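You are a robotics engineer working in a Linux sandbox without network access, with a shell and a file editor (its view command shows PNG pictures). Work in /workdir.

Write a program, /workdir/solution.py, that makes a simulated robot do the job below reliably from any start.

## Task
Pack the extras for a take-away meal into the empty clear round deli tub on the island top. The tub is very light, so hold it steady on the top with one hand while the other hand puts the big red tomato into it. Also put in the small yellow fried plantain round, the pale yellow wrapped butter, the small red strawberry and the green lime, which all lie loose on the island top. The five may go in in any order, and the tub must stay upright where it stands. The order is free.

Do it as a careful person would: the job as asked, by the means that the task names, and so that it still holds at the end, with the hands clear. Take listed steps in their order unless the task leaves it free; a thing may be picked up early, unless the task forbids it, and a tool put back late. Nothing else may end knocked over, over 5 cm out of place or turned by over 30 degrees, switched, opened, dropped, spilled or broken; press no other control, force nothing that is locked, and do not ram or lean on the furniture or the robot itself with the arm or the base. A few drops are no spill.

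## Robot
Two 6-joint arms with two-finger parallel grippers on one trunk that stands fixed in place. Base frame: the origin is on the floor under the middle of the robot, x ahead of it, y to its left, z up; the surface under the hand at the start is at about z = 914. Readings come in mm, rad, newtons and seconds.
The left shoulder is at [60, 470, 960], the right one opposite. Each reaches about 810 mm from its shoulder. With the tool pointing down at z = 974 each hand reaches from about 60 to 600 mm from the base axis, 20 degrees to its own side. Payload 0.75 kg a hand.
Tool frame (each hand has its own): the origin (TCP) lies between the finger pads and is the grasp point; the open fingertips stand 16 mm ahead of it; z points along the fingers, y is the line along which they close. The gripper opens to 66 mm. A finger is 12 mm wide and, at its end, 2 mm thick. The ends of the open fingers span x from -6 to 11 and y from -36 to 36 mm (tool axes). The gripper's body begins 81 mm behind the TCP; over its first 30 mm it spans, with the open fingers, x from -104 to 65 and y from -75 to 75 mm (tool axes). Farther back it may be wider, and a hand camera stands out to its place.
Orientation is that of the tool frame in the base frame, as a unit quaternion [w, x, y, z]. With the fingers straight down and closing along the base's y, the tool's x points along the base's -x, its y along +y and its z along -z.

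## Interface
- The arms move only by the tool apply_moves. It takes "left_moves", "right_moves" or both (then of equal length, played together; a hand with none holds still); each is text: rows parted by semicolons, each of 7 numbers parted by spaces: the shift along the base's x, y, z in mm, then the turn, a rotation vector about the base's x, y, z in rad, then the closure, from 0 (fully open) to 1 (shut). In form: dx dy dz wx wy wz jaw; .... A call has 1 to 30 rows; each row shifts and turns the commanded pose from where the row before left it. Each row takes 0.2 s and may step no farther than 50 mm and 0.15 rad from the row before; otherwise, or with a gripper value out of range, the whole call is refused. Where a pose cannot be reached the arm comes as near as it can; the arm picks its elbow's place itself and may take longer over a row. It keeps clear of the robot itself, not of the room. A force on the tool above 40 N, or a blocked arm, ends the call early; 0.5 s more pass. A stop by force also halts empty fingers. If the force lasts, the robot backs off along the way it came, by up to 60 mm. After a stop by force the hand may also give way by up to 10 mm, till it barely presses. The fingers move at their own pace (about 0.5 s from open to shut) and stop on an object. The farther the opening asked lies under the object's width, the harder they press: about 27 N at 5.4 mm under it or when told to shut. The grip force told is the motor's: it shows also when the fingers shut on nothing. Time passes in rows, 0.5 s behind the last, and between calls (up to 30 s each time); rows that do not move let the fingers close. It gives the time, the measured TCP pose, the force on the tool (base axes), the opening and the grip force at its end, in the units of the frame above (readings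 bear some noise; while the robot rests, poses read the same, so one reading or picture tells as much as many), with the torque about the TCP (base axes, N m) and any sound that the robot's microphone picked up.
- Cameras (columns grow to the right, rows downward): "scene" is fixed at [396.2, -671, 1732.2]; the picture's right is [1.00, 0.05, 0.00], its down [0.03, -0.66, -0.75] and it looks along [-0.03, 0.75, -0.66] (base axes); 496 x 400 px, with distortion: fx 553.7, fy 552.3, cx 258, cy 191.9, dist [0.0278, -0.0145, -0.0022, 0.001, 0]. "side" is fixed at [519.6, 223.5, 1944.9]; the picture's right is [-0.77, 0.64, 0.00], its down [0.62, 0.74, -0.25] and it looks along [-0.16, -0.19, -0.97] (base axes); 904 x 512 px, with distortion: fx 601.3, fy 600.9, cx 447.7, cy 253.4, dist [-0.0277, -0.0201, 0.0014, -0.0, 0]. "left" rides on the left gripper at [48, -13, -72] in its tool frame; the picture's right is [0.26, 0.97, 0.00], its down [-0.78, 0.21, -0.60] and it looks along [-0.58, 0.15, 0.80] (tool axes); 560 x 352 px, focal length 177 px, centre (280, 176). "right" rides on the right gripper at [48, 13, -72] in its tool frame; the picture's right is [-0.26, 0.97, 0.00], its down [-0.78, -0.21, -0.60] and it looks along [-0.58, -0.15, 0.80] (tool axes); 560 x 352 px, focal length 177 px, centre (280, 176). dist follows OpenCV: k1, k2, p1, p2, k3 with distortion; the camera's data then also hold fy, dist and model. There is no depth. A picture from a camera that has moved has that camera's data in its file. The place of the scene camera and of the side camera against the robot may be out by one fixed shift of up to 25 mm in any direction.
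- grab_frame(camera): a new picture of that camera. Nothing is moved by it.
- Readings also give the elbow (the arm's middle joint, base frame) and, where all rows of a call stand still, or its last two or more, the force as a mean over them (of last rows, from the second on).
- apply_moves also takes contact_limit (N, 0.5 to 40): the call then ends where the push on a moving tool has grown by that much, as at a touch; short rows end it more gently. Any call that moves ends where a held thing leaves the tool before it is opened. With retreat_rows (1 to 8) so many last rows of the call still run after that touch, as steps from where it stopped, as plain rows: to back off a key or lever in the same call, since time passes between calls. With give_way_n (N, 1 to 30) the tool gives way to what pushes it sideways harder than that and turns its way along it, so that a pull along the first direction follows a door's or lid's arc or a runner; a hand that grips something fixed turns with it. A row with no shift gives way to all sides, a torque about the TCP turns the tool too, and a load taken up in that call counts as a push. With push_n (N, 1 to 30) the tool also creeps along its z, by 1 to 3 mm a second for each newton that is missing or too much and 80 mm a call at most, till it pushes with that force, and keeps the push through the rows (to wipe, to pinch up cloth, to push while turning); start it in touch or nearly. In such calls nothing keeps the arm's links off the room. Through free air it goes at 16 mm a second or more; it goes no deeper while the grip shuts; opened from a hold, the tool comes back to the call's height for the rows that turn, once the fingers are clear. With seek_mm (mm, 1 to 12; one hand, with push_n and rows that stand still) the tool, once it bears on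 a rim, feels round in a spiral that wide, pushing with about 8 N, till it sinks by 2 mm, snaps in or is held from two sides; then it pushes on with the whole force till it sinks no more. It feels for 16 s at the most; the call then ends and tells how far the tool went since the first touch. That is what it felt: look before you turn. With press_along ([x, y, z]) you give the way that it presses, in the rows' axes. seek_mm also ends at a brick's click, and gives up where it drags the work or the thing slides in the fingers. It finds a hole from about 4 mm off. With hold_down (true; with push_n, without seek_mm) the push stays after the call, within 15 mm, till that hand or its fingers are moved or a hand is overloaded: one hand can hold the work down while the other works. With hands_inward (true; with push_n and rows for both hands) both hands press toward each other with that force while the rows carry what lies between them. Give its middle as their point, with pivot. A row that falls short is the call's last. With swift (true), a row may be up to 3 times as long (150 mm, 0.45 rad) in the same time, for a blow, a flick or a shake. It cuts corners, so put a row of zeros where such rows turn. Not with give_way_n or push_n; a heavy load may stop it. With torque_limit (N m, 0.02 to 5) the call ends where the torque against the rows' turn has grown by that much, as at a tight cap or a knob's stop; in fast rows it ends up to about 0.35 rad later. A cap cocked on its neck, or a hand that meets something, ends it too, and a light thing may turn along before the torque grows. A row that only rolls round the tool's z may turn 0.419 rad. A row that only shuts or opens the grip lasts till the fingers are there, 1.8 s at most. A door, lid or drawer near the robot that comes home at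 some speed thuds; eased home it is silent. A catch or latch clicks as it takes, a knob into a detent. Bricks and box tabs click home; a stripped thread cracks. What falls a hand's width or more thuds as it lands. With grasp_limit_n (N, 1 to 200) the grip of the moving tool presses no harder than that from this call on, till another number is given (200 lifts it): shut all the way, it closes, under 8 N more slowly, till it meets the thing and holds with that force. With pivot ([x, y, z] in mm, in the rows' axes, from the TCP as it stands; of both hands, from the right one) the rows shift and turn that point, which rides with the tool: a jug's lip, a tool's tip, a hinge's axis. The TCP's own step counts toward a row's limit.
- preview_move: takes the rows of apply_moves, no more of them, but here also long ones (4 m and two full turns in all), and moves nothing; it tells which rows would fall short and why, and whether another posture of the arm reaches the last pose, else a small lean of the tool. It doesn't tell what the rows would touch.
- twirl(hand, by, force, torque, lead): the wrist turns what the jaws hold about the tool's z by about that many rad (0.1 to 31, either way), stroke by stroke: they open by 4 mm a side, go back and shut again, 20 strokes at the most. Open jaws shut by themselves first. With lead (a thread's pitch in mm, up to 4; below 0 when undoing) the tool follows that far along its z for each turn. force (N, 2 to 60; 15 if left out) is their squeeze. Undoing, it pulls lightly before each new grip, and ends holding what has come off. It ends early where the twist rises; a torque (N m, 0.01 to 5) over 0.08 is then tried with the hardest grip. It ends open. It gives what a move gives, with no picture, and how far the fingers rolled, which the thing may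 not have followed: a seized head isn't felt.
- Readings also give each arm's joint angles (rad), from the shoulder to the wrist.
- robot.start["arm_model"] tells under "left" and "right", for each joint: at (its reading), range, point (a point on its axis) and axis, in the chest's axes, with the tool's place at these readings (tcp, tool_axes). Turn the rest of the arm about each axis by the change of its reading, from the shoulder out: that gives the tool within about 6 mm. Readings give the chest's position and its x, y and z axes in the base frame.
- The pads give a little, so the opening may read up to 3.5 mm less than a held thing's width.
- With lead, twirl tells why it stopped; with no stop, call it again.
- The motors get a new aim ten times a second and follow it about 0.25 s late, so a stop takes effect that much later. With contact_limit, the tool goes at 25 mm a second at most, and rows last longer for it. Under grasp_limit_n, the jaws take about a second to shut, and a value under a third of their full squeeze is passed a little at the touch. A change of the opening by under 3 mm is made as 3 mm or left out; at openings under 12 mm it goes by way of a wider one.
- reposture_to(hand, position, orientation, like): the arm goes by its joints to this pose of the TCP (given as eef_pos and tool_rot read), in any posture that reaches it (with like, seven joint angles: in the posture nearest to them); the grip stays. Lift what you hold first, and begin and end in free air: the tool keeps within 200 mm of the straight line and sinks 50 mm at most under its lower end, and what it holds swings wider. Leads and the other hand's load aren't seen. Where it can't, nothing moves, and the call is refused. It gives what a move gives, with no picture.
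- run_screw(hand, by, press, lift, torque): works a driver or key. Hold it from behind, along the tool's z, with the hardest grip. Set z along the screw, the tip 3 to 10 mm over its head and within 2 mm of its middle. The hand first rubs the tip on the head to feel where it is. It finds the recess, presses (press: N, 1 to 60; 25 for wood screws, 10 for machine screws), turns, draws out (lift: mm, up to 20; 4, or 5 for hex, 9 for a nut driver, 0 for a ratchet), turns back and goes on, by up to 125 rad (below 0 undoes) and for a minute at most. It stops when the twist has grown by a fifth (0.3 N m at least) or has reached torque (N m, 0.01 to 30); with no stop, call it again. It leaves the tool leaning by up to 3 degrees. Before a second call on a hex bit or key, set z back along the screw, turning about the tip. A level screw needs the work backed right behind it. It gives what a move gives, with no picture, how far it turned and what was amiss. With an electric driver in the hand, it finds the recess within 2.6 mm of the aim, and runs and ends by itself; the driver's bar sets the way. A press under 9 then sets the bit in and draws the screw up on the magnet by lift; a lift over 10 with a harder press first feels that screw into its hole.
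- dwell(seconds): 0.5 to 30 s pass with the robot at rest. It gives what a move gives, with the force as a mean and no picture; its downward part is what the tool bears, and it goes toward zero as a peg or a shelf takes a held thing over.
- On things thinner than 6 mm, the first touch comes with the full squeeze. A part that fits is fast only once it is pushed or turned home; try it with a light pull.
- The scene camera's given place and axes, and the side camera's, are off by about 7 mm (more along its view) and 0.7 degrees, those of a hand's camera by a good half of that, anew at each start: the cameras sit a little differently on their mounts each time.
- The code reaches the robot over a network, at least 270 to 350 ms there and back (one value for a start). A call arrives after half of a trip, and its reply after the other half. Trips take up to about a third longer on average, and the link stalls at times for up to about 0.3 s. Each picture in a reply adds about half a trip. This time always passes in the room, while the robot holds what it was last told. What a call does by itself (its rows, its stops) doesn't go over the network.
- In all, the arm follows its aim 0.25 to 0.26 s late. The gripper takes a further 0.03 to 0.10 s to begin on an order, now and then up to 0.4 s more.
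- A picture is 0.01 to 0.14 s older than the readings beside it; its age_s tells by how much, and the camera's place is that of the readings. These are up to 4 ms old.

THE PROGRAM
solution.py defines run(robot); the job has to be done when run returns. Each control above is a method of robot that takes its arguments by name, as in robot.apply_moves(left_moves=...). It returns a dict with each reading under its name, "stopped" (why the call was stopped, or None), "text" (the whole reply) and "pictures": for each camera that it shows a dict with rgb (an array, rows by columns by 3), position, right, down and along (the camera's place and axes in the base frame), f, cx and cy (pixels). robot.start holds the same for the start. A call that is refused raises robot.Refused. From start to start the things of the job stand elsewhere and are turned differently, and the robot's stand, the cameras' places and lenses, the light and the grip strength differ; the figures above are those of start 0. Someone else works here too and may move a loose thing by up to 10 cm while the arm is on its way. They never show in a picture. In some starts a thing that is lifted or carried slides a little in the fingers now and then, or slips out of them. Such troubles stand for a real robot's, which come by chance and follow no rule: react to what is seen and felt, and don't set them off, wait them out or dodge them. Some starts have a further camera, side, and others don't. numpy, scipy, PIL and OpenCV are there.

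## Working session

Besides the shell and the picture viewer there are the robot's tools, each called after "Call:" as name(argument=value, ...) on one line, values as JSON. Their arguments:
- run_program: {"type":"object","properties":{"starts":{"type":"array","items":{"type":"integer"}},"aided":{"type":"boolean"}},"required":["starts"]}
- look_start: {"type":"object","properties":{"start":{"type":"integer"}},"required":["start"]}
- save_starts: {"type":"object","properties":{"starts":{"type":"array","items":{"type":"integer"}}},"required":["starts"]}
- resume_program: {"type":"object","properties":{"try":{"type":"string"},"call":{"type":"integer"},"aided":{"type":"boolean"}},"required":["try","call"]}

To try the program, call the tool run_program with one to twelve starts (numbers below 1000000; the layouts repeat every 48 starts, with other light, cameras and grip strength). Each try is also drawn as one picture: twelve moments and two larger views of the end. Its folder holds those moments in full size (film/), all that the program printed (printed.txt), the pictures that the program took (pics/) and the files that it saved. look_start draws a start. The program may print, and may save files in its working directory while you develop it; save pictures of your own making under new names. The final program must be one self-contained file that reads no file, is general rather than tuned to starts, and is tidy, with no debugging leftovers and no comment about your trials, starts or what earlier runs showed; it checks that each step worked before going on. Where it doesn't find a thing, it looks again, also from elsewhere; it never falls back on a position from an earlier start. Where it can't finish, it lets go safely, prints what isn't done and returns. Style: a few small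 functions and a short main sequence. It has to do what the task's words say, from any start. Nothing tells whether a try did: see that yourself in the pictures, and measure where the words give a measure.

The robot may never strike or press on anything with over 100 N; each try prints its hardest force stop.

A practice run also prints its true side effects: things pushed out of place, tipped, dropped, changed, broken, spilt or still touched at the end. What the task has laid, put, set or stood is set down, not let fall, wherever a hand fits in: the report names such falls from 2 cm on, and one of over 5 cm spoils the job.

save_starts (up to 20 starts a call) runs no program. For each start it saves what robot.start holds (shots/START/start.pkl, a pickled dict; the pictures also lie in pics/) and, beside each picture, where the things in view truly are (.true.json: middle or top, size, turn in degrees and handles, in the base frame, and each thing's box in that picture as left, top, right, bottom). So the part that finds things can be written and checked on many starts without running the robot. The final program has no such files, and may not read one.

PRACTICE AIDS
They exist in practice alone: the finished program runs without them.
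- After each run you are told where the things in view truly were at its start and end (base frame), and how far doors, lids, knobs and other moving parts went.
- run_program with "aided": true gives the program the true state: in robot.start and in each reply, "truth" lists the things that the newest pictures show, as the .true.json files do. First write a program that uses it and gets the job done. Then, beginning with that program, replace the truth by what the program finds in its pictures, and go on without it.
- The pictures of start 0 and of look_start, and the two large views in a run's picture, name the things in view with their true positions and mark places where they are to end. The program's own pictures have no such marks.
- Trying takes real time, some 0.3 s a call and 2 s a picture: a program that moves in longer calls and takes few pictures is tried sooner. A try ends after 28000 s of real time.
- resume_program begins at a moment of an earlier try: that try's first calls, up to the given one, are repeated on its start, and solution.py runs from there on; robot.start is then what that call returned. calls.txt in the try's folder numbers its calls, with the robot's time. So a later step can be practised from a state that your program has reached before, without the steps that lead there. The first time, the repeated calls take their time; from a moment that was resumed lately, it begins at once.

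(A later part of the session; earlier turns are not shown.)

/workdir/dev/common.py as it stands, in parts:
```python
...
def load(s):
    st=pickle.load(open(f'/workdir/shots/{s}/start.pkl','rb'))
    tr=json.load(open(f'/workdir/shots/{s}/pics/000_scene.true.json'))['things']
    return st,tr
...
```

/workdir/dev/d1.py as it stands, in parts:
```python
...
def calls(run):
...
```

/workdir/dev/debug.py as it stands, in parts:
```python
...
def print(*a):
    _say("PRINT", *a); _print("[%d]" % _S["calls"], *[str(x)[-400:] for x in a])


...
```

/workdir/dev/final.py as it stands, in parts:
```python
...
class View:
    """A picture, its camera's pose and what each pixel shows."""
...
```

Call:
run_program(starts=[189,194,196,200,192,212,209,207,170,175,180,185], aided=true)

```text
start 189: the program ran to its end; ended at 554 s after 312 calls; force stops 0; side effects: none; picture: runs/029_start189/film.png
truly, at the start (base frame, mm): empty deli tub middle [509.0, 108.0, 953.0], turned 140.0 degrees; tomato middle [361.0, 246.0, 938.0], turned 178.0 degrees; fried plantain round middle [408.0, -33.0, 928.0], turned -170.0 degrees; wrapped butter middle [491.0, -23.0, 945.0], turned 169.0 degrees; hulled strawberry middle [427.0, -111.0, 927.0], turned -66.0 degrees; lime middle [362.0, -308.0, 933.0], turned 53.0 degrees
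truly, at the end (base frame, mm): empty deli tub middle [512.0, 103.0, 953.0], turned 141.0 degrees; tomato middle [515.0, 118.0, 942.0], turned -97.0 degrees; fried plantain round middle [539.0, 123.0, 995.0], turned 93.0 degrees; wrapped butter middle [503.0, 79.0, 989.0], turned -164.0 degrees; hulled strawberry middle [526.0, 82.0, 933.0], turned 22.0 degrees; lime middle [502.0, 128.0, 984.0], turned 69.0 degrees; lid middle [598.0, -525.0, 1032.0], turned 180.0 degrees; yogurt tub middle [598.0, -525.0, 974.0], turned 180.0 degrees; lid middle [683.0, -443.0, 1113.0], turned -170.0 degrees; kitchen scale tare button middle [644.0, 405.0, 933.0], slid to -0.0 (shut 0.0, open 2.0); oil bottle middle [683.0, -443.0, 1016.0], turned -170.0 degrees; empty blue sachet middle [510.0, -715.0, 925.0], turned -150.0 degrees; vacuum flask lid middle [683.0, -608.0, 1071.0], turned 155.0 degrees
truly, parts that move: lunch box drawer slides from 0 (shut) to 298 (open) mm: 0 at the start, 0 to 0 on the way, 0 at the end; kitchen scale tare button slides from 0 (shut) to 2 (open) mm: -0 at the start, -0 to -0 on the way, -0 at the end; probe thermometer on button slides from 0 (shut) to 3 (open) mm: -0 at the start, -0 to -0 on the way, -0 at the end; linen top drawer slides from 0 (shut) to 298 (open) mm: -0 at the start, -0 to -0 on the way, -0 at the end; cutlery top drawer slides from 0 (shut) to 298 (open) mm: 0 at the start, 0 to 0 on the way, 0 at the end
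[99] Setback: the butter slipped from the fingers
[132] Setback: the butter is not in the hand

start 194: the program ran to its end; ended at 495 s after 290 calls; force stops 0; side effects: none; picture: runs/029_start194/film.png
truly, at the start (base frame, mm): empty deli tub middle [444.0, 72.0, 953.0], turned 38.0 degrees; tomato middle [374.0, 337.0, 938.0], turned -173.0 degrees; fried plantain round middle [292.0, 125.0, 928.0], turned 158.0 degrees; wrapped butter middle [343.0, -70.0, 945.0], turned -46.0 degrees; hulled strawberry middle [544.0, -149.0, 927.0], turned 125.0 degrees; lime middle [465.0, -211.0, 933.0], turned 51.0 degrees; lunch box drawer middle [423.0, 85.0, 768.0], slid to 0.0 (shut 0.0, open 298.0); lid middle [633.0, -343.0, 1113.0], turned -170.0 degrees; lid middle [548.0, -425.0, 1032.0], turned 180.0 degrees
truly, at the end (base frame, mm): empty deli tub middle [445.0, 65.0, 953.0], turned 41.0 degrees; tomato middle [433.0, 74.0, 942.0], turned -100.0 degrees; fried plantain round middle [444.0, 93.0, 987.0], turned -95.0 degrees; wrapped butter middle [468.0, 62.0, 969.0], turned -105.0 degrees; hulled strawberry middle [438.0, 38.0, 931.0], turned -120.0 degrees; lime middle [418.0, 64.0, 990.0], turned 103.0 degrees; lid middle [548.0, -425.0, 1032.0], turned 180.0 degrees; yogurt tub middle [548.0, -425.0, 974.0], turned 180.0 degrees; empty blue sachet middle [460.0, -615.0, 925.0], turned -150.0 degrees; lid middle [633.0, -343.0, 1113.0], turned -170.0 degrees; vacuum flask lid middle [634.0, -508.0, 1071.0], turned 155.0 degrees; oil bottle middle [633.0, -343.0, 1016.0], turned -170.0 degrees; folded salmon slice middle [411.0, -748.0, 979.0], turned 163.0 degrees; vacuum flask middle [635.0, -505.0, 989.0], turned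 155.0 degrees; folded salmon slice middle [422.0, -752.0, 956.0], turned 127.0 degrees; folded salmon slice middle [445.0, -759.0, 987.0], turned 108.0 degrees
truly, parts that move: lunch box drawer slides from 0 (shut) to 298 (open) mm: 0 at the start, 0 to 0 on the way, 0 at the end; kitchen scale tare button slides from 0 (shut) to 2 (open) mm: -0 at the start, -0 to -0 on the way, -0 at the end; probe thermometer on button slides from 0 (shut) to 3 (open) mm: -0 at the start, -0 to -0 on the way, -0 at the end; cutlery top drawer slides from 0 (shut) to 298 (open) mm: 0 at the start, 0 to 0 on the way, 0 at the end
[209] Setback: the plantain is not seen in the tub

start 196: the program ran to its end; ended at 555 s after 304 calls; force stops 0; side effects: butter pat is still touched; picture: runs/029_start196/film.png
truly, at the start (base frame, mm): empty deli tub middle [454.0, 56.0, 953.0], turned -161.0 degrees; tomato middle [309.0, 83.0, 938.0], turned 108.0 degrees; fried plantain round middle [339.0, -72.0, 928.0], turned 15.0 degrees; wrapped butter middle [297.0, -230.0, 945.0], turned 57.0 degrees; hulled strawberry middle [474.0, -418.0, 927.0], turned 144.0 degrees; lime middle [418.0, -252.0, 933.0], turned -125.0 degrees; kitchen timer start button middle [566.0, 581.0, 948.0], slid to -0.0 (shut 0.0, open 3.0); kitchen timer dial middle [580.0, 618.0, 954.0], turned to 0.0 degrees (shut 0.0, open 270.0); kitchen timer middle [590.0, 610.0, 929.0], turned -90.0 degrees; lunch box drawer middle [423.0, -165.0, 768.0], slid to 0.0 (shut 0.0, open 298.0); kitchen scale tare button middle [594.0, 255.0, 933.0], slid to -0.0 (shut 0.0, open 2.0)
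truly, at the end (base frame, mm): empty deli tub middle [459.0, 51.0, 953.0], turned -160.0 degrees; tomato middle [446.0, 58.0, 942.0], turned -149.0 degrees; fried plantain round middle [442.0, 30.0, 971.0], turned 72.0 degrees; wrapped butter middle [283.0, 419.0, 1127.0], turned 152.0 degrees; hulled strawberry middle [486.0, 39.0, 931.0], turned 26.0 degrees; lime middle [481.0, 37.0, 966.0], turned -42.0 degrees; kitchen timer start button middle [566.0, 581.0, 948.0], slid to -0.0 (shut 0.0, open 3.0); lid middle [548.0, -675.0, 1032.0], turned 180.0 degrees; lid middle [633.0, -593.0, 1113.0], turned -170.0 degrees; kitchen timer dial middle [580.0, 618.0, 954.0], turned to 0.0 degrees (shut 0.0, open 270.0); yogurt tub middle [548.0, -675.0, 974.0], turned 180.0 degrees; kitchen scale tare button middle [594.0, 255.0, 933.0], slid to -0.0 (shut 0.0, open 2.0); oil bottle middle [633.0, -593.0, 1016.0], turned -170.0 degrees; kitchen timer middle [590.0, 610.0, 929.0], turned -90.0 degrees; probe thermometer on button middle [682.0, -448.0, 936.0], slid to -0.0 (shut 0.0, open 3.0)
truly, parts that move: kitchen timer start button slides from 0 (shut) to 3 (open) mm: -0 at the start, -0 to -0 on the way, -0 at the end; kitchen timer dial turns from 0 (shut) to 270 (open) degrees: 0 at the start, 0 to 0 on the way, 0 at the end; lunch box drawer slides from 0 (shut) to 298 (open) mm: 0 at the start, 0 to 0 on the way, 0 at the end; kitchen scale tare button slides from 0 (shut) to 2 (open) mm: -0 at the start, -0 to -0 on the way, -0 at the end; linen top drawer slides from 0 (shut) to 298 (open) mm: -0 at the start, -0 to -0 on the way, -0 at the end; probe thermometer on button slides from 0 (shut) to 3 (open) mm: -0 at the start, -0 to -0 on the way, -0 at the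 end
[123] Setback: the tub is not where it was
[241] Setback: the plantain is not between the fingers

start 200: the program ran to its end; ended at 431 s after 241 calls; force stops 0; side effects: none; picture: runs/029_start200/film.png
truly, at the start (base frame, mm): empty deli tub middle [518.0, 38.0, 953.0], turned 122.0 degrees; tomato middle [425.0, 186.0, 938.0], turned 141.0 degrees; fried plantain round middle [399.0, -55.0, 928.0], turned -70.0 degrees; wrapped butter middle [474.0, -172.0, 945.0], turned 54.0 degrees; hulled strawberry middle [640.0, -236.0, 927.0], turned -99.0 degrees; lime middle [392.0, -313.0, 933.0], turned -39.0 degrees; kitchen timer dial middle [630.0, 668.0, 954.0], turned to 0.0 degrees (shut 0.0, open 270.0)
truly, at the end (base frame, mm): empty deli tub middle [535.0, 36.0, 953.0], turned 132.0 degrees; tomato middle [525.0, 45.0, 942.0], turned -106.0 degrees; fried plantain round middle [538.0, 69.0, 999.0], turned 25.0 degrees; wrapped butter middle [546.0, 18.0, 975.0], turned -3.0 degrees; hulled strawberry middle [551.0, 14.0, 934.0], turned -121.0 degrees; lime middle [505.0, 40.0, 1000.0], turned -36.0 degrees; lid middle [598.0, -625.0, 1032.0], turned 180.0 degrees; yogurt tub middle [598.0, -625.0, 974.0], turned 180.0 degrees; lid middle [683.0, -543.0, 1113.0], turned -170.0 degrees; oil bottle middle [683.0, -543.0, 1016.0], turned -170.0 degrees
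truly, parts that move: kitchen timer dial turns from 0 (shut) to 270 (open) degrees: 0 at the start, 0 to 0 on the way, 0 at the end; lunch box drawer slides from 0 (shut) to 298 (open) mm: 0 at the start, 0 to 0 on the way, 0 at the end; linen top drawer slides from 0 (shut) to 298 (open) mm: -0 at the start, -0 to -0 on the way, -0 at the end; probe thermometer on button slides from 0 (shut) to 3 (open) mm: -0 at the start, -0 to -0 on the way, -0 at the end; kitchen scale tare button slides from 0 (shut) to 2 (open) mm: -0 at the start, -0 to -0 on the way, -0 at the end; kitchen timer start button slides from 0 (shut) to 3 (open) mm: -0 at the start, -0 to -0 on the way, -0 at the end

start 192: the program ran to its end; ended at 420 s after 229 calls; force stops 0; side effects: none; picture: runs/029_start192/film.png
truly, at the start (base frame, mm): empty deli tub middle [529.0, 170.0, 953.0], turned 136.0 degrees; tomato middle [384.0, 342.0, 938.0], turned 67.0 degrees; fried plantain round middle [392.0, 190.0, 928.0], turned -23.0 degrees; wrapped butter middle [456.0, 34.0, 945.0], turned 88.0 degrees; hulled strawberry middle [407.0, -147.0, 927.0], turned -29.0 degrees; lime middle [509.0, -140.0, 933.0], turned -121.0 degrees; lid middle [598.0, -475.0, 1032.0], turned 180.0 degrees; yogurt tub middle [598.0, -475.0, 974.0], turned 180.0 degrees; empty blue sachet middle [510.0, -665.0, 925.0], turned -150.0 degrees; lid middle [683.0, -393.0, 1113.0], turned -170.0 degrees; vacuum flask lid middle [684.0, -558.0, 1071.0], turned 155.0 degrees; folded salmon slice middle [517.0, -771.0, 981.0], turned 85.0 degrees; oil bottle middle [683.0, -393.0, 1016.0], turned -170.0 degrees; vacuum flask middle [685.0, -555.0, 989.0], turned 155.0 degrees;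 folded salmon slice middle [441.0, -841.0, 981.0], turned 164.0 degrees; cutlery top drawer middle [472.0, -545.0, 751.0], slid to 0.0 (shut 0.0, open 298.0)
truly, at the end (base frame, mm): empty deli tub middle [530.0, 175.0, 953.0], turned 150.0 degrees; tomato middle [528.0, 189.0, 942.0], turned -5.0 degrees; fried plantain round middle [545.0, 200.0, 980.0], turned 26.0 degrees; wrapped butter middle [530.0, 150.0, 986.0], turned -151.0 degrees; hulled strawberry middle [533.0, 149.0, 931.0], turned 92.0 degrees; lime middle [499.0, 182.0, 984.0], turned -104.0 degrees; lid middle [598.0, -475.0, 1032.0], turned 180.0 degrees; yogurt tub middle [598.0, -475.0, 974.0], turned 180.0 degrees; lid middle [683.0, -393.0, 1113.0], turned -170.0 degrees; kitchen scale tare button middle [644.0, 455.0, 933.0], slid to -0.0 (shut 0.0, open 2.0); oil bottle middle [683.0, -393.0, 1016.0], turned -170.0 degrees; vacuum flask lid middle [684.0, -558.0, 1071.0], turned 155.0 degrees; cutlery top drawer middle [472.0, -545.0, 751.0], slid to 0.0 (shut 0.0, open 298.0); folded salmon slice middle [461.0, -798.0, 979.0], turned 163.0 degrees; vacuum flask middle [685.0, -555.0, 989.0], turned 155.0 degrees
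truly, parts that move: cutlery top drawer slides from 0 (shut) to 298 (open) mm: 0 at the start, 0 to 0 on the way, 0 at the end; lunch box drawer slides from 0 (shut) to 298 (open) mm: 0 at the start, 0 to 0 on the way, 0 at the end; kitchen scale tare button slides from 0 (shut) to 2 (open) mm: -0 at the start, -0 to -0 on the way, -0 at the end; probe thermometer on button slides from 0 (shut) to 3 (open) mm: -0 at the start, -0 to -0 on the way, -0 at the end; linen top drawer slides from 0 (shut) to 298 (open) mm: -0 at the start, -0 to -0 on the way, -0 at the end
[104] Setback: the butter slipped from the fingers

start 212: the program ran to its end; ended at 110 s after 60 calls; force stops 0; side effects: none; picture: runs/029_start212/film.png
truly, at the start (base frame, mm): empty deli tub middle [584.0, 32.0, 953.0], turned -118.0 degrees; tomato middle [387.0, 107.0, 938.0], turned 15.0 degrees; fried plantain round middle [526.0, -81.0, 928.0], turned -164.0 degrees; wrapped butter middle [426.0, -318.0, 945.0], turned 128.0 degrees; hulled strawberry middle [701.0, -197.0, 927.0], turned -132.0 degrees; lime middle [479.0, -208.0, 933.0], turned -21.0 degrees
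truly, at the end (base frame, mm): empty deli tub middle [584.0, 32.0, 953.0], turned -118.0 degrees; tomato middle [387.0, 107.0, 938.0], turned 15.0 degrees; fried plantain round middle [526.0, -81.0, 928.0], turned -164.0 degrees; wrapped butter middle [426.0, -318.0, 945.0], turned 128.0 degrees; hulled strawberry middle [701.0, -197.0, 927.0], turned -132.0 degrees; lime middle [479.0, -208.0, 933.0], turned -21.0 degrees; lunch box drawer middle [523.0, -65.0, 768.0], slid to 0.0 (shut 0.0, open 298.0)
truly, parts that move: lunch box drawer slides from 0 (shut) to 298 (open) mm: 0 at the start, 0 to 0 on the way, 0 at the end; kitchen scale tare button slides from 0 (shut) to 2 (open) mm: -0 at the start, -0 to -0 on the way, -0 at the end; probe thermometer on button slides from 0 (shut) to 3 (open) mm: -0 at the start, -0 to -0 on the way, -0 at the end
[19] Setback: the strawberry is not where it was
[44] Setback: the strawberry is not between the fingers
[60] lain(*a, **k)
  File "solution.py", line 448, in snap
    self.fit_mount(view)
    ~~~~~~~~~~~~~~^^^^^^
  File "solution.py", line 434, in fit_mount
    patch = cv2.resize(self.brightest[corner[1]:corner[1] + 44, corner[0]:corner[0] + 44], None, fx=4, fy=4)
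cv2.error: OpenCV(4.12.0) /io/opencv/modules/imgproc/src/resize.cpp:4208: error: (-215:Assertion failed) !ssize.empty() in function 'resize'

start 209: the program ran to its end; ended at 377 s after 222 calls; force stops 0; side effects: none; picture: runs/029_start209/film.png
truly, at the start (base frame, mm): empty deli tub middle [465.0, 191.0, 953.0], turned 124.0 degrees; tomato middle [323.0, 314.0, 938.0], turned 120.0 degrees; fried plantain round middle [295.0, 71.0, 928.0], turned 63.0 degrees; wrapped butter middle [439.0, -51.0, 945.0], turned 164.0 degrees; hulled strawberry middle [583.0, 67.0, 927.0], turned -162.0 degrees; lime middle [444.0, -187.0, 933.0], turned -5.0 degrees; lid middle [548.0, -375.0, 1032.0], turned 180.0 degrees; empty blue sachet middle [460.0, -565.0, 925.0], turned -150.0 degrees; folded salmon slice middle [467.0, -671.0, 981.0], turned 85.0 degrees; yogurt tub middle [548.0, -375.0, 974.0], turned 180.0 degrees; folded salmon slice middle [391.0, -741.0, 981.0], turned 164.0 degrees; vacuum flask lid middle [634.0, -458.0, 1071.0], turned 155.0 degrees; folded salmon slice middle [515.0, -690.0, 980.0], turned 45.0 degrees; folded salmon slice middle [504.0, -720.0, 987.0], turned 56.0 degrees; folded salmon slice middle [440.0, -754.0, 970.0], turned 142.0 degrees; lid middle [633.0, -293.0, 1113.0], turned -170.0 degrees
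truly, at the end (base frame, mm): empty deli tub middle [464.0, 191.0, 953.0], turned 124.0 degrees; tomato middle [473.0, 201.0, 942.0], turned 161.0 degrees; fried plantain round middle [465.0, 220.0, 978.0], turned 129.0 degrees; wrapped butter middle [439.0, 187.0, 983.0], turned 124.0 degrees; hulled strawberry middle [444.0, 172.0, 933.0], turned -73.0 degrees; lime middle [492.0, 184.0, 990.0], turned 1.0 degrees; lid middle [548.0, -375.0, 1032.0], turned 180.0 degrees; yogurt tub middle [548.0, -375.0, 974.0], turned 180.0 degrees; empty blue sachet middle [460.0, -565.0, 925.0], turned -150.0 degrees; folded salmon slice middle [411.0, -698.0, 979.0], turned 163.0 degrees; folded salmon slice middle [467.0, -671.0, 981.0], turned 85.0 degrees; vacuum flask lid middle [634.0, -458.0, 1071.0], turned 155.0 degrees; folded salmon slice middle [422.0, -702.0, 956.0], turned 127.0 degrees; folded salmon slice middle [445.0, -709.0, 987.0], turned 108.0 degrees; lid middle [633.0, -293.0, 1113.0], turned -170.0 degrees; folded salmon slice middle [473.0, -688.0, 965.0], turned 116.0 degrees
truly, parts that move: lunch box drawer slides from 0 (shut) to 298 (open) mm: 0 at the start, 0 to 0 on the way, 0 at the end; kitchen scale tare button slides from 0 (shut) to 2 (open) mm: -0 at the start, -0 to -0 on the way, -0 at the end; probe thermometer on button slides from 0 (shut) to 3 (open) mm: -0 at the start, -0 to -0 on the way, -0 at the end; cutlery top drawer slides from 0 (shut) to 298 (open) mm: 0 at the start, 0 to 0 on the way, 0 at the end

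start 207: the program ran to its end; ended at 377 s after 208 calls; force stops 0; side effects: none; picture: runs/029_start207/film.png
truly, at the start (base frame, mm): empty deli tub middle [465.0, 122.0, 953.0], turned -33.0 degrees; tomato middle [316.0, 62.0, 938.0], turned 0.0 degrees; fried plantain round middle [342.0, -20.0, 928.0], turned -102.0 degrees; wrapped butter middle [353.0, -181.0, 945.0], turned -57.0 degrees; hulled strawberry middle [467.0, -252.0, 927.0], turned 166.0 degrees; lime middle [455.0, -182.0, 933.0], turned -174.0 degrees; kitchen scale tare button middle [594.0, 405.0, 933.0], slid to -0.0 (shut 0.0, open 2.0)
truly, at the end (base frame, mm): empty deli tub middle [462.0, 126.0, 953.0], turned -33.0 degrees; tomato middle [450.0, 132.0, 942.0], turned 75.0 degrees; fried plantain round middle [438.0, 142.0, 978.0], turned -129.0 degrees; wrapped butter middle [485.0, 135.0, 975.0], turned -65.0 degrees; hulled strawberry middle [489.0, 118.0, 931.0], turned 143.0 degrees; lime middle [445.0, 102.0, 983.0], turned -124.0 degrees; lid middle [548.0, -525.0, 1032.0], turned 180.0 degrees; yogurt tub middle [548.0, -525.0, 974.0], turned 180.0 degrees; lid middle [633.0, -443.0, 1113.0], turned -170.0 degrees; kitchen scale tare button middle [594.0, 405.0, 933.0], slid to -0.0 (shut 0.0, open 2.0); oil bottle middle [633.0, -443.0, 1016.0], turned -170.0 degrees; vacuum flask lid middle [633.0, -608.0, 1071.0], turned 155.0 degrees; empty blue sachet middle [460.0, -715.0, 925.0], turned -150.0 degrees; vacuum flask middle [635.0, -605.0, 989.0], turned 155.0 degrees; kitchen scale middle [680.0, 460.0, 923.0], turned -90.0 degrees; cutlery top drawer middle [421.0, -595.0, 751.0], slid to 0.0 (shut 0.0, open 298.0)
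truly, parts that move: kitchen scale tare button slides from 0 (shut) to 2 (open) mm: -0 at the start, -0 to -0 on the way, -0 at the end; lunch box drawer slides from 0 (shut) to 298 (open) mm: 0 at the start, 0 to 0 on the way, 0 at the end; probe thermometer on button slides from 0 (shut) to 3 (open) mm: -0 at the start, -0 to -0 on the way, -0 at the end; cutlery top drawer slides from 0 (shut) to 298 (open) mm: 0 at the start, 0 to 0 on the way, 0 at the end; kitchen timer start button slides from 0 (shut) to 3 (open) mm: -0 at the start, -0 to -0 on the way, -0 at the end

start 170: the program ran to its end; ended at 135 s after 67 calls; force stops 0; side effects: none; picture: runs/029_start170/film.png
truly, at the start (base frame, mm): empty deli tub middle [484.0, -16.0, 953.0], turned -46.0 degrees; tomato middle [442.0, 211.0, 938.0], turned 12.0 degrees; fried plantain round middle [342.0, -12.0, 928.0], turned 10.0 degrees; wrapped butter middle [305.0, -177.0, 945.0], turned -7.0 degrees; hulled strawberry middle [497.0, -214.0, 927.0], turned -41.0 degrees; lime middle [344.0, -284.0, 933.0], turned -3.0 degrees; kitchen scale tare button middle [594.0, 355.0, 933.0], slid to -0.0 (shut 0.0, open 2.0); kitchen timer dial middle [580.0, 718.0, 954.0], turned to 0.0 degrees (shut 0.0, open 270.0); lunch box drawer middle [423.0, -65.0, 768.0], slid to 0.0 (shut 0.0, open 298.0)
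truly, at the end (base frame, mm): empty deli tub middle [484.0, -16.0, 953.0], turned -46.0 degrees; tomato middle [442.0, 211.0, 938.0], turned 12.0 degrees; fried plantain round middle [342.0, -12.0, 928.0], turned 10.0 degrees; wrapped butter middle [305.0, -177.0, 945.0], turned -7.0 degrees; hulled strawberry middle [497.0, -214.0, 927.0], turned -41.0 degrees; lime middle [344.0, -284.0, 933.0], turned -3.0 degrees; probe thermometer on button middle [676.0, -347.0, 936.0], slid to -0.0 (shut 0.0, open 3.0); probe thermometer middle [766.0, -355.0, 923.0], turned -5.0 degrees; lunch box drawer middle [423.0, -65.0, 768.0], slid to 0.0 (shut 0.0, open 298.0); oil bottle middle [633.0, -493.0, 1016.0], turned -170.0 degrees; yogurt tub middle [548.0, -575.0, 974.0], turned 180.0 degrees; lid middle [548.0, -575.0, 1032.0], turned 180.0 degrees; kitchen scale tare button middle [594.0, 355.0, 933.0], slid to -0.0 (shut 0.0, open 2.0); measuring jug middle [852.0, -226.0, 989.0], turned -80.0 degrees; vacuum flask middle [635.0, -655.0, 989.0], turned 155.0 degrees; cutlery top drawer middle [422.0, -645.0, 751.0], slid to 0.0 (shut 0.0, open 298.0)
truly, parts that move: kitchen scale tare button slides from 0 (shut) to 2 (open) mm: -0 at the start, -0 to -0 on the way, -0 at the end; kitchen timer dial turns from 0 (shut) to 270 (open) degrees: 0 at the start, 0 to 0 on the way, 0 at the end; lunch box drawer slides from 0 (shut) to 298 (open) mm: 0 at the start, 0 to 0 on the way, 0 at the end; linen top drawer slides from 0 (shut) to 298 (open) mm: -0 at the start, -0 to -0 on the way, -0 at the end; probe thermometer on button slides from 0 (shut) to 3 (open) mm: -0 at the start, -0 to -0 on the way, -0 at the end; cutlery top drawer slides from 0 (shut) to 298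 (open) mm: 0 at the start, 0 to 0 on the way, 0 at the end
[18] Setback: the strawberry is not where it was
[41] Setback: the strawberry is not where it was
[67] lain(*a, **k)
  File "solution.py", line 448, in snap
    self.fit_mount(view)
    ~~~~~~~~~~~~~~^^^^^^
  File "solution.py", line 434, in fit_mount
    patch = cv2.resize(self.brightest[corner[1]:corner[1] + 44, corner[0]:corner[0] + 44], None, fx=4, fy=4)
cv2.error: OpenCV(4.12.0) /io/opencv/modules/imgproc/src/resize.cpp:4208: error: (-215:Assertion failed) !ssize.empty() in function 'resize'

start 175: the program ran to its end; ended at 458 s after 262 calls; force stops 0; side effects: none; picture: runs/029_start175/film.png
truly, at the start (base frame, mm): empty deli tub middle [516.0, 111.0, 953.0], turned -134.0 degrees; tomato middle [458.0, 323.0, 938.0], turned 46.0 degrees; fried plantain round middle [478.0, -52.0, 928.0], turned -173.0 degrees; wrapped butter middle [375.0, -50.0, 945.0], turned -149.0 degrees; hulled strawberry middle [587.0, -139.0, 927.0], turned 12.0 degrees; lime middle [415.0, -320.0, 933.0], turned -17.0 degrees
truly, at the end (base frame, mm): empty deli tub middle [518.0, 101.0, 953.0], turned -137.0 degrees; tomato middle [505.0, 108.0, 942.0], turned 58.0 degrees; fried plantain round middle [499.0, 124.0, 984.0], turned -119.0 degrees; wrapped butter middle [539.0, 104.0, 992.0], turned -103.0 degrees; hulled strawberry middle [543.0, 94.0, 931.0], turned 29.0 degrees; lime middle [500.0, 80.0, 988.0], turned -39.0 degrees; lid middle [598.0, -425.0, 1032.0], turned 180.0 degrees; yogurt tub middle [598.0, -425.0, 974.0], turned 180.0 degrees; empty blue sachet middle [510.0, -615.0, 925.0], turned -150.0 degrees; folded salmon slice middle [461.0, -748.0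, 979.0], turned 163.0 degrees; lid middle [683.0, -343.0, 1113.0], turned -170.0 degrees; folded salmon slice middle [517.0, -721.0, 981.0], turned 85.0 degrees; kitchen scale tare button middle [644.0, 505.0, 933.0], slid to -0.0 (shut 0.0, open 2.0); vacuum flask lid middle [684.0, -508.0, 1071.0], turned 155.0 degrees; folded salmon slice middle [472.0, -752.0, 956.0], turned 127.0 degrees; oil bottle middle [683.0, -343.0, 1016.0], turned -170.0 degrees
truly, parts that move: lunch box drawer slides from 0 (shut) to 298 (open) mm: 0 at the start, 0 to 0 on the way, 0 at the end; kitchen scale tare button slides from 0 (shut) to 2 (open) mm: -0 at the start, -0 to -0 on the way, -0 at the end; probe thermometer on button slides from 0 (shut) to 3 (open) mm: -0 at the start, -0 to -0 on the way, -0 at the end; cutlery top drawer slides from 0 (shut) to 298 (open) mm: 0 at the start, 0 to 0 on the way, 0 at the end

start 180: the program ran to its end; ended at 628 s after 359 calls; force stops 0; side effects: none; picture: runs/029_start180/film.png
truly, at the start (base frame, mm): empty deli tub middle [539.0, 98.0, 953.0], turned 161.0 degrees; tomato middle [422.0, 235.0, 938.0], turned 85.0 degrees; fried plantain round middle [345.0, 21.0, 928.0], turned -151.0 degrees; wrapped butter middle [424.0, -139.0, 945.0], turned 10.0 degrees; hulled strawberry middle [651.0, -232.0, 927.0], turned -106.0 degrees; lime middle [396.0, -349.0, 933.0], turned 46.0 degrees; kitchen timer dial middle [630.0, 768.0, 954.0], turned to 0.0 degrees (shut 0.0, open 270.0)
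truly, at the end (base frame, mm): empty deli tub middle [554.0, 90.0, 953.0], turned 160.0 degrees; tomato middle [554.0, 101.0, 942.0], turned -12.0 degrees; fried plantain round middle [583.0, 70.0, 997.0], turned -142.0 degrees; wrapped butter middle [557.0, 105.0, 987.0], turned -79.0 degrees; hulled strawberry middle [566.0, 64.0, 931.0], turned -114.0 degrees; lime middle [542.0, 55.0, 1002.0], turned -30.0 degrees; lid middle [598.0, -525.0, 1032.0], turned 180.0 degrees; yogurt tub middle [598.0, -525.0, 974.0], turned 180.0 degrees; lid middle [683.0, -443.0, 1113.0], turned -170.0 degrees; kitchen scale tare button middle [644.0, 405.0, 933.0], slid to -0.0 (shut 0.0, open 2.0); oil bottle middle [683.0, -443.0, 1016.0], turned -170.0 degrees; empty blue sachet middle [510.0, -715.0, 925.0], turned -150.0 degrees; vacuum flask lid middle [684.0, -608.0, 1071.0], turned 155.0 degrees
truly, parts that move: kitchen timer dial turns from 0 (shut) to 270 (open) degrees: 0 at the start, 0 to 0 on the way, 0 at the end; lunch box drawer slides from 0 (shut) to 298 (open) mm: 0 at the start, 0 to 0 on the way, 0 at the end; kitchen scale tare button slides from 0 (shut) to 2 (open) mm: -0 at the start, -0 to -0 on the way, -0 at the end; probe thermometer on button slides from 0 (shut) to 3 (open) mm: -0 at the start, -0 to -0 on the way, -0 at the end; linen top drawer slides from 0 (shut) to 298 (open) mm: -0 at the start, -0 to -0 on the way, -0 at the end; cutlery top drawer slides from 0 (shut) to 298 (open) mm: 0 at the start, 0 to 0 on the way, 0 at the end
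[123] Setback: the butter slipped from the fingers
[158] Setback: the butter slipped from the fingers

start 185: the program ran to its end; ended at 309 s after 180 calls; force stops 0; side effects: none; picture: runs/029_start185/film.png
truly, at the start (base frame, mm): empty deli tub middle [487.0, 146.0, 953.0], turned 158.0 degrees; tomato middle [437.0, 306.0, 938.0], turned -102.0 degrees; fried plantain round middle [326.0, 33.0, 928.0], turned -166.0 degrees; wrapped butter middle [465.0, -64.0, 945.0], turned -9.0 degrees; hulled strawberry middle [416.0, 37.0, 927.0], turned -30.0 degrees; lime middle [366.0, -160.0, 933.0], turned -95.0 degrees; lid middle [548.0, -425.0, 1032.0], turned 180.0 degrees; yogurt tub middle [548.0, -425.0, 974.0], turned 180.0 degrees; empty blue sachet middle [460.0, -615.0, 925.0], turned -150.0 degrees; vacuum flask lid middle [634.0, -508.0, 1071.0], turned 155.0 degrees; folded salmon slice middle [411.0, -748.0, 979.0], turned 163.0 degrees; folded salmon slice middle [467.0, -721.0, 981.0], turned 85.0 degrees; lid middle [633.0, -343.0, 1113.0], turned -170.0 degrees; folded salmon slice middle [422.0, -752.0, 956.0], turned 127.0 degrees; folded salmon slice middle [473.0, -738.0, 965.0], turned 116.0 degrees; folded salmon slice middle [391.0, -791.0, 981.0], turned 164.0 degrees
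truly, at the end (base frame, mm): empty deli tub middle [482.0, 143.0, 953.0], turned 167.0 degrees; tomato middle [469.0, 148.0, 948.0], turned -37.0 degrees; fried plantain round middle [467.0, 170.0, 982.0], turned 127.0 degrees; wrapped butter middle [506.0, 142.0, 974.0], turned -95.0 degrees; hulled strawberry middle [494.0, 117.0, 931.0], turned -62.0 degrees; lime middle [456.0, 127.0, 989.0], turned -170.0 degrees; lid middle [548.0, -425.0, 1032.0], turned 180.0 degrees; yogurt tub middle [548.0, -425.0, 974.0], turned 180.0 degrees; empty blue sachet middle [460.0, -615.0, 925.0], turned -150.0 degrees; lid middle [633.0, -343.0, 1113.0], turned -170.0 degrees; vacuum flask lid middle [634.0, -508.0, 1071.0], turned 155.0 degrees; oil bottle middle [633.0, -343.0, 1016.0], turned -170.0 degrees; kitchen scale tare button middle [594.0, 505.0, 933.0], slid to -0.0 (shut 0.0, open 2.0); folded salmon slice middle [467.0, -721.0, 981.0], turned 85.0 degrees; folded salmon slice middle [411.0, -748.0, 979.0], turned 163.0 degrees; vacuum flask middle [635.0, -505.0, 989.0], turned 155.0 degrees
truly, parts that move: lunch box drawer slides from 0 (shut) to 298 (open) mm: 0 at the start, 0 to 0 on the way, 0 at the end; kitchen scale tare button slides from 0 (shut) to 2 (open) mm: -0 at the start, -0 to -0 on the way, -0 at the end; probe thermometer on button slides from 0 (shut) to 3 (open) mm: -0 at the start, -0 to -0 on the way, -0 at the end; cutlery top drawer slides from 0 (shut) to 298 (open) mm: 0 at the start, 0 to 0 on the way, 0 at the end; linen top drawer slides from 0 (shut) to 298 (open) mm: -0 at the start, -0 to -0 on the way, -0 at the end
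```

```bash
cd /workdir/runs; for s in 170 212; do echo "#### $s"; grep -v "moved err" 029_start$s/log.txt | cut -c1-230 | head -40; done
```

```text
#### 170
[  0   0s] == survey
[  3   4s]    look left jump [-9.2 10.3  6. ] [-0.2  2.9 -2.6]
[  5   8s]    look left jump [ 2.4  1.9 -4.1] [ 0.4  0.1 -0.5]
[  7  12s]    look left jump [-7.7 -0.1  2.7] [1.2 0.  0.3]
[ 10  16s]    look right jump [  2.3   9.6 -41.5] [ 0.3  3.  -4.3]
[ 12  19s]    look right jump [ 6.9 -0.9 11.2] [-0.6 -0.   0.2]
[ 14  23s]    look right jump [-15.3  -7.7 -31.6] [-0.9  0.3 -0.3]
[ 15  26s]    tub moved 0.0 [ -9. -10.] tilt (0, -46.0, [484.0, -16.0, 953.0]) ['8.0/9.0', '5.0/5.3', '8.3/8.3', '0.0/2.3', '5.8/6.3', '6.1/6.1', '1.8/3.4']
[ 15  26s] tub [475. -26.] err [ -9. -10.] tilt 0 | stra e[-12. -13.  -2.] | toma e[-6. -9.  0.] | butt e[-13. -10.  -4.] | lime e[-14. -10.   1.] | plan e[-9. -8. -0.]
[ 15  26s] == pack strawberry
[ 15  26s] -- pick right strawberry
[ 17  36s] NOT PLACED
[ 18  36s] PRINT Setback: the strawberry is not where it was
[ 18  36s] == free_hands
[ 23  44s] == survey
[ 26  48s]    look left jump [-5.4  3.5  2.9] [-1.3 -0.   1.6]
[ 28  52s]    look left jump [ 2.7 -2.8 -3.9] [ 0.8  0.  -0.6]
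[ 30  56s]    look left jump [-2.6  0.9  2.2] [0.8 0.  0.6]
[ 33  62s]    look right jump [-15.7 -13.3 -65. ] [ 2.  -0.3  1.5]
[ 35  65s]    look right jump [ 29.3   7.5 -12.5] [-0.5 -0.   0. ]
[ 37  69s]    look right jump [-33.   -0.6   0.6] [-1.   0.1 -0.2]
[ 38  72s]    tub moved 7.1 [-4. -5.] tilt (0, -46.0, [484.0, -16.0, 953.0]) ['9.6/9.7', '6.9/6.9', '8.7/9.1', '-0.1/2.4', '9.0/9.0', '3.7/4.0', '3.7/4.9']
[ 38  72s] tub [480. -21.] err [-4. -5.] tilt 0 | stra e[-7. -6. -2.] | toma e[-5. -5.  0.] | butt e[-8. -5. -4.] | lime e[-8. -4.  1.] | plan e[-6. -4. -1.]
[ 38  72s] == pack strawberry
[ 38  72s] -- pick right strawberry
[ 40  80s] NOT PLACED
[ 41  80s] PRINT Setback: the strawberry is not where it was
[ 41  80s] == free_hands
[ 46  89s] == survey
[ 49  93s]    look left jump [-2.8  6.7  1.3] [-1.8  0.  -0.6]
[ 51  96s]    look left jump [ 1.3 -1.5 -3.6] [ 0.7 -0.1 -0.6]
[ 53 100s]    look left jump [-3.8 -2.   1.6] [ 1.  -0.1  0.6]
[ 56 106s]    look right jump [ -4.1  -0.9 -79.4] [ 1.5 -0.1 -0.2]
[ 58 109s]    look right jump [ 67.8  21.5 -91. ] [-0.8 -0.1 -0.1]
[ 60 113s]    look right jump [ -28.3   43.7 -135.2] [-0.9 -0.1 -0.8]
[ 62 118s]    tub moved 29.8 [-11. -34.] tilt (0, -46.0, [484.0, -16.0, 953.0]) ['4.9/6.0', '5.5/5.5', '5.3/5.7', '0.0/3.0', '4.5/4.9', '5.5/5.7', '1.3/5.1']
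[ 62 118s] tub [473. -50.] err [-11. -34.] tilt 0 | stra e[-30. -44.  -2.] | toma e[ -1. -21.   0.] | butt e[-39. -28.  -4.] | lime e[-43. -34.   1.] | plan e[-21. -22.  -1.]
[ 62 118s] == pack strawberry
[ 62 118s] -- pick right strawberry
[ 64 131s] NOT PLACED
#### 212
[  0   0s] == survey
[  3   4s]    look left jump [-11.1 -18.7   8.4] [ 1.7  1.2 -1.8]
[  5   8s]    look left jump [ 3.   1.9 -2.3] [-0.1 -0.5 -0.2]
[  7  11s]    look left jump [-2.2  2.5  0.1] [-0.2 -0.2  0.3]
[ 10  15s]    look right jump [-16.7 -26.9  -9.1] [ 0.7 -1.1  1.7]
[ 12  18s]    look right jump [ 26.6  -4.9 -41. ] [ 0.3  0.1 -0.2]
[ 14  22s]    look right jump [-15.  -15.7 -50.7] [0.2 0.4 0.5]
[ 16  26s]    tub moved 0.0 [-343. -280.] tilt (0, -118.0, [584.0, 32.0, 953.0]) ['5.4/7.0', '5.4/6.2', '0.0/4.1', '0.0/5.5', '3.4/6.6', '0.0/5.4', '2.0/6.0']
[ 16  26s] tub [ 241. -248.] err [-343. -280.] tilt 0 | stra e[-8.  2. -1.] | toma e[-3.  1. -0.] | butt e[-11.   9.  -5.] | lime e[-6.  4.  0.] | plan e[-6.  2. -1.]
[ 16  26s] == pack strawberry
[ 16  26s] -- pick right strawberry
[ 18  37s] NOT PLACED
[ 19  37s] PRINT Setback: the strawberry is not where it was
[ 19  37s] == free_hands
[ 24  47s] == survey
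[ 27  51s]    look left jump [-2.4  2.   1.4] [0.5 0.3 0.4]
[ 29  54s]    look left jump [ 1.1 -0.3 -0.5] [-0.2 -0.4 -0.2]
[ 31  58s]    look left jump [ 0.6  1.  -0.8] [-0.1 -0.1  0.1]
[ 34  63s] NOT PLACED
[ 36  66s] NOT PLACED
[ 38  70s] NOT PLACED
[ 39  72s]    tub moved 0.0 [-343. -280.] tilt (0, -118.0, [584.0, 32.0, 953.0]) ['0.3/6.2', '0.2/6.2', '0.0/4.5', '0.0/5.6']
[ 39  72s] tub [ 241. -248.] err [-343. -280.] tilt 0 | stra e[-8.  3. -1.] | toma e[-3.  1.  1.] | butt e[-9. 20. -3.] | lime e[-4.  3.  1.] | plan e[-7.  6.  0.]
[ 39  72s] == pack strawberry
[ 39  72s] -- pick right strawberry
[ 41  80s] NOT PLACED
[ 42  80s]    follow strawberry moved 1.5 agree 0.42 [-7.2  4.9 -0.5]
[ 44  83s]    between 0.00
[ 44  83s] PRINT Setback: the strawberry is not between the fingers
[ 44  83s] == free_hands
[ 50  94s] == survey
[ 53  97s]    look left jump [-0.9 -0.5  0.3] [ 0.2  0.7 -0. ]
[ 55 100s]    look left jump [ 1.  -0.5 -0.2] [-0.  -1.  -0.2]
[ 57 104s]    look left jump [ 1.1  0.9 -0.5] [-0.3  0.2  0.2]
[ 60 109s] PRINT Traceback (most recent call last):
  File "solution.py", line 1258, in run
    _plain_run(_Robot(robot))
    ~~~~~~~~~~^^^^^^^^^^^^^^^
  File "solution.py", line 1131, in run
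    if attempt(job.survey, shift):
```

```bash
cd /workdir/runs; grep -v "moved err" 029_start196/log.txt | awk -F'[][ ]+' '{n=$2+0} n>=100' | grep -v "  look " | cut -c1-250 | head -70
```

```text
[101 183s]    jaw right 25.3 -> 25.7 0.1
[104 187s] -- check_packed right tomato
[107 190s]    tub moved 3.0 [ 7. -1.] tilt (0, -163.0, [457.0, 56.0, 953.0]) ['10.7/10.7', '6.3/6.8']
[107 190s] tub [464.  55.] err [ 7. -1.] tilt 0 | stra IN[ 24. -12.  15.]true[ 26. -13.  17.] | toma IN[-11.   3.  35.]true[-11.   4.  28.] | butt e[ 4. -4. -4.] | lime e[ 7. -3.  0.] | plan e[ 5. -2. -1.]
[107 190s] == pack butter
[107 190s] -- pick right butter
[110 199s]    follow butter moved 2.1 agree 0.83 [ 5.6 -5.3 -3.2]
[112 202s]    between 0.91
[117 209s]    lowered right [-161.1 -289.9   29.6] ang [26. 31. 50.] err [-0.1  0.8  0.6] [ 0.2 -0.3 -0. ] F 8
[118 211s]    jaw right 0.0 -> 44.8 7.3
[119 212s] -- put_in right 
[123 221s] PRINT Setback: the tub is not where it was
[123 221s] == free_hands
[123 221s] -- set_down right
[130 235s]    lowered right [-133.   124.8   36.4] ang [  3.  53. -91.] err [ 0.3  0.3 -0.3] [ 0.7 -0.3 -0.5] F 5 load [-132.7  126.3   36.8] true [-129.  120.   37.]
[131 236s]    jaw right 47.9 -> 47.5 0.3
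[136 247s] == survey
[151 274s]    tub moved 3.0 [ 4. -1.] tilt (0, -163.0, [457.0, 56.0, 953.0]) ['0.9/3.8', '1.6/4.0', '4.2/6.1', '5.8/6.7', '2.0/3.3', '4.0/4.7', '2.6/4.5', '0.6/3.6', '3.2/3.8']
[151 274s] tub [461.  55.] err [ 4. -1.] tilt 0 | stra IN[ 24. -12.  15.]true[ 26. -13.  17.] | toma IN[-11.   3.  35.]true[-11.   4.  28.] | butt e[ 5. -5.  6.] | lime e[ 7. -4.  0.] | plan e[ 5. -2. -1.]
[151 274s] == pack butter
[151 274s] -- pick left butter
[154 283s]    follow butter moved 6.3 agree 0.87 [4.4 0.8 3.9]
[156 286s]    between 0.84
[161 293s]    lowered left [-83.3 115.6  25.7] ang [ 40. -20. -27.] err [0.4 0.6 1.3] [-0.5 -0.3  0.1] F 7
[162 294s]    jaw left 0.0 -> 64.2 9.3
[163 296s] -- put_in left 
[167 303s]    tub moved 0.0 [ 4. -1.] tilt (0, -163.0, [457.0, 56.0, 953.0]) ['4.2/4.5', '4.0/4.5']
[171 311s]    lowered left [ 25.4   3.8 106.1] ang [  49.  -13. -136.] err [1.8 1.2 0.5] [0.  0.1 0.2] F 12 load [ 29.1   5.4 105.9] true [ 27.  10. 101.]
[173 313s]    jaw left 0.0 -> 63.7 9.7
[176 316s]    jaw left 0.0 -> 63.7 10.1
[179 320s]    jaw left 0.0 -> 63.7 9.7
[181 322s]    jaw left 60.7 -> 63.7 9.9
[184 326s] -- check_packed left butter
[188 336s]    tub moved 2.8 [ 6. -3.] tilt (0, -163.0, [457.0, 56.0, 953.0]) ['8.9/8.9', '5.7/5.8']
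[188 336s] tub [463.  53.] err [ 6. -3.] tilt 0 | stra IN[ 24. -12.  15.]true[ 26. -13.  17.] | toma IN[-11.   3.  35.]true[-11.   4.  28.] | butt IN[-12.  41. 177.]true[ -3.  40. 176.] | lime e[ 7. -4.  0.] | plan e[ 5. -2. -1.]
[188 336s] -- tuck_in left butter
[192 346s]    jaw left 12.0 -> 63.6 8.6
[201 358s]    lowered left [-14.5  44.3 110.8] ang [ 11. -11.   1.] err [-1.6 -0.7 44.5] [-2.6 -2.3  0.3] F 16
[202 359s]    jaw left 63.6 -> 63.6 9.2
[205 363s] -- check_packed left butter
[208 367s]    tub moved 0.0 [ 6. -3.] tilt (0, -163.0, [457.0, 56.0, 953.0]) ['5.2/5.2', '5.5/5.7']
[208 367s] tub [463.  53.] err [ 6. -3.] tilt 0 | stra IN[ 24. -12.  15.]true[ 26. -13.  17.] | toma IN[-11.   3.  35.]true[-11.   4.  28.] | butt IN[-18.  30. 230.]true[-12.  28. 226.] | lime e[ 7. -4.  0.] | plan e[ 5. -2. -1.]
[208 367s] == pack lime
[208 367s] -- pick right lime
[212 378s]    follow lime moved 1.2 agree 0.91 [ 8.1 -3.9  0.7]
[214 381s]    between 0.91
[217 385s]    lowered right [ -35.4 -308.9   27.7] ang [-0. -0.  0.] err [ 0.4 -0.7 -0.7] [-0.3  0.5 -0.4] F 12
[218 388s]    jaw right 0.0 -> 42.0 6.1
[219 389s] -- put_in right 
[223 396s]    tub moved 1.0 [ 7. -3.] tilt (0, -163.0, [457.0, 56.0, 953.0]) ['0.0/3.6', '5.7/5.7']
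[227 406s]    lowered right [ 12.7 -26.5  88.3] ang [12. 41. 89.] err [-2.3  0.8  1.6] [ 0.3 -0.1  0.3] F 12 load [ 11.5 -23.   85.3] true [ 14. -23.  81.]
[228 408s]    jaw right 47.8 -> 47.8 0.2
[231 413s] -- check_packed right lime
[236 422s]    tub moved 1.0 [ 6. -1.] tilt (0, -162.0, [459.0, 54.0, 953.0]) ['12.2/13.0', '4.7/5.6']
[236 422s] tub [465.  53.] err [ 6. -1.] tilt 0 | stra IN[ 24. -12.  15.]true[ 26. -13.  17.] | toma IN[-11.   3.  35.]true[-12.   7.  28.] | butt IN[-18.  30. 230.]true[-178.  376.  221.] | lime IN[ 18. -14.  64.]true[ 22. -15.  52.] | plan e[ 5. -2
[236 422s] == pack plantain
[236 422s] -- pick right plantain
[239 432s]    follow plantain moved 1.2 agree 0.90 [ 6.3 -3.   0.9]
[241 435s]    between 0.00
[241 435s] PRINT Setback: the plantain is not between the fingers
[241 435s] == free_hands
[247 445s] == survey
[262 470s]    tub moved 1.4 [ 5. -2.] tilt (0, -162.0, [459.0, 54.0, 953.0]) ['6.1/7.0', '-0.0/3.5', '4.3/5.3', '3.6/3.9', '0.3/3.9', '4.6/5.0', '3.0/3.9']
[262 470s] tub [464.  52.] err [ 5. -2.] tilt 0 | stra IN[ 24. -12.  15.]true[ 26. -13.  17.] | toma IN[-11.   3.  35.]true[-12.   7.  28.] | butt IN[-18.  30. 230.]true[-175.  364.  213.] | lime IN[ 18. -14.  64.]true[ 22. -15.  52.] | plan e[ 5. -3
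[262 470s] == pack plantain
[262 470s] -- pick right plantain
[265 479s]    follow plantain moved 1.6 agree 0.90 [ 6.8 -3.7  0.6]
[267 482s]    between 0.91
[270 486s]    lowered right [ -31.7 -171.7   23.6] ang [ 0.  0. -0.] err [-0.2  0.4  2.1] [0.  0.1 0.2] F 13
[271 490s]    jaw right 0.0 -> 34.7 6.3
```

```bash
cd /workdir/dev; cat > m1.py <<'E'
import pickle,sys,numpy as np,cv2
exec(open('final.py').read())
np.set_printoptions(precision=1,suppress=True,linewidth=200)
rows=[]
for run in sys.argv[1:]:
    start,C=pickle.load(open('../runs/%s/calls.pkl'%run,'rb')); LOG,_=pickle.load(open('../runs/%s/log.pkl'%run,'rb'))
    ims=[View(start['pictures']['right']).rgb]+[cv2.imdecode(e['rgb'],1) for e in LOG if e['tag']=='right'][:2]
    print(run,[e['hands'][1][4][:3,3] for e in LOG if e['tag']=='right'][:5])
    rows.append(np.hstack([cv2.resize(i[60:260,130:430],None,fx=1.5,fy=1.5) for i in ims]))
cv2.imwrite('/tmp/m1.png',np.vstack(rows)[...,::-1])
E
python3 m1.py 029_start170 029_start212 029_start209
python3 - <<'E'
import pickle
s,C=pickle.load(open('/workdir/runs/029_start196/calls.pkl','rb'))
for n in (161,171,172,174,180,182,183):
    c=C[n]; print(n+1,c[0],str(c[1])[-90:],c[2]['left_gripper_width'],c[2]['left_grasp_force'],c[2]['stopped'])
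print(C[171][2]['text'][:700])
E
```

```text
029_start170 [array([  61.9,    3.7, -111.7]), array([  55. ,    5.3, -101.5]), array([  45.5,   14. , -130.1]), array([  39.4,   14.2, -130.8]), array([  35. ,   18.5, -130.3])]
029_start212 [array([ 44.5,  23.1, -79.8]), array([  45.5,   32.9, -124.5]), array([  37.9,   46.3, -169.9]), array([  30. ,   38.3, -143.9]), array([  15.1,   59.3, -220.5])]
029_start209 [array([ 47.5,  14. , -73. ]), array([ 47.5,  14. , -73. ]), array([ 47.5,  14. , -72.9]), array([ 47.5,  14. , -72.9]), array([ 47.5,  14. , -72.9])]
162 apply_moves ft_moves': '0.00000 0.00000 0.00000 0.00000 0.00000 0.00000 1.00000', 'grasp_limit_n': 11} 64.2 9.3 None
172 apply_moves ft_moves': '0.00000 0.00000 0.00000 0.00000 0.00000 0.00000 0.00000', 'grasp_limit_n': 11} 63.7 9.8 None
173 apply_moves ft_moves': '0.00000 0.00000 0.00000 0.00000 0.00000 0.00000 1.00000', 'grasp_limit_n': 11} 63.7 9.7 None
175 apply_moves ft_moves': '0.00000 0.00000 0.00000 0.00000 0.00000 0.00000 0.00000', 'grasp_limit_n': 11} 63.7 9.6 None
181 apply_moves ft_moves': '0.00000 0.00000 0.00000 0.00000 0.00000 0.00000 0.08030', 'grasp_limit_n': 11} 63.7 9.9 None
183 apply_moves 195 -0.00070 -0.00043 0.08030;1.37691 -2.00248 14.64923 0.01836 0.01516 -0.00052 0.08030'} 63.7 9.7 None
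184 apply_moves ft_moves': '0.00000 0.00000 0.00000 0.00000 0.00000 0.00000 0.00000', 'grasp_limit_n': 11} 63.7 9.3 None
time_s: 311.7
left_eef_pos: [492.3, 75.4, 1012.5]
left_tool_rot: [0.257, 0.822, 0.403, 0.31]
left_contact_force: [5.6, -7.9, 2.4]
left_mean force: [6.42, -8.25, 2.75]
left_torque: [0.16, 0.18, 0.25]
left_gripper_width: 63.7
left_grasp_force: 9.8
left_joint angles: [0.894, 0.391, 0.0, 1.405, -0.707, 0.77, -0.963]
left_elbow: [166.1, 338.0, 1214.9]
right_eef_pos: [284.9, -422.7, 1126.9]
right_tool_rot: [0.131, -0.009, 0.991, -0.016]
right_contact_force: [2.5, 0.7, 1.4]
right_mean force: [2.58, 1.32, 0.78]
right_torque: [0.05, 0.1, -0.05]
right_gripper_width: 65.8
right_grasp_force: 0.1
right_joint angles: [0.298, -0.564, 0.0, 1.883, -0.105, 1.578, 0.265]
right_elbow: [-45.1, -501.9, 1244.8]
le
```

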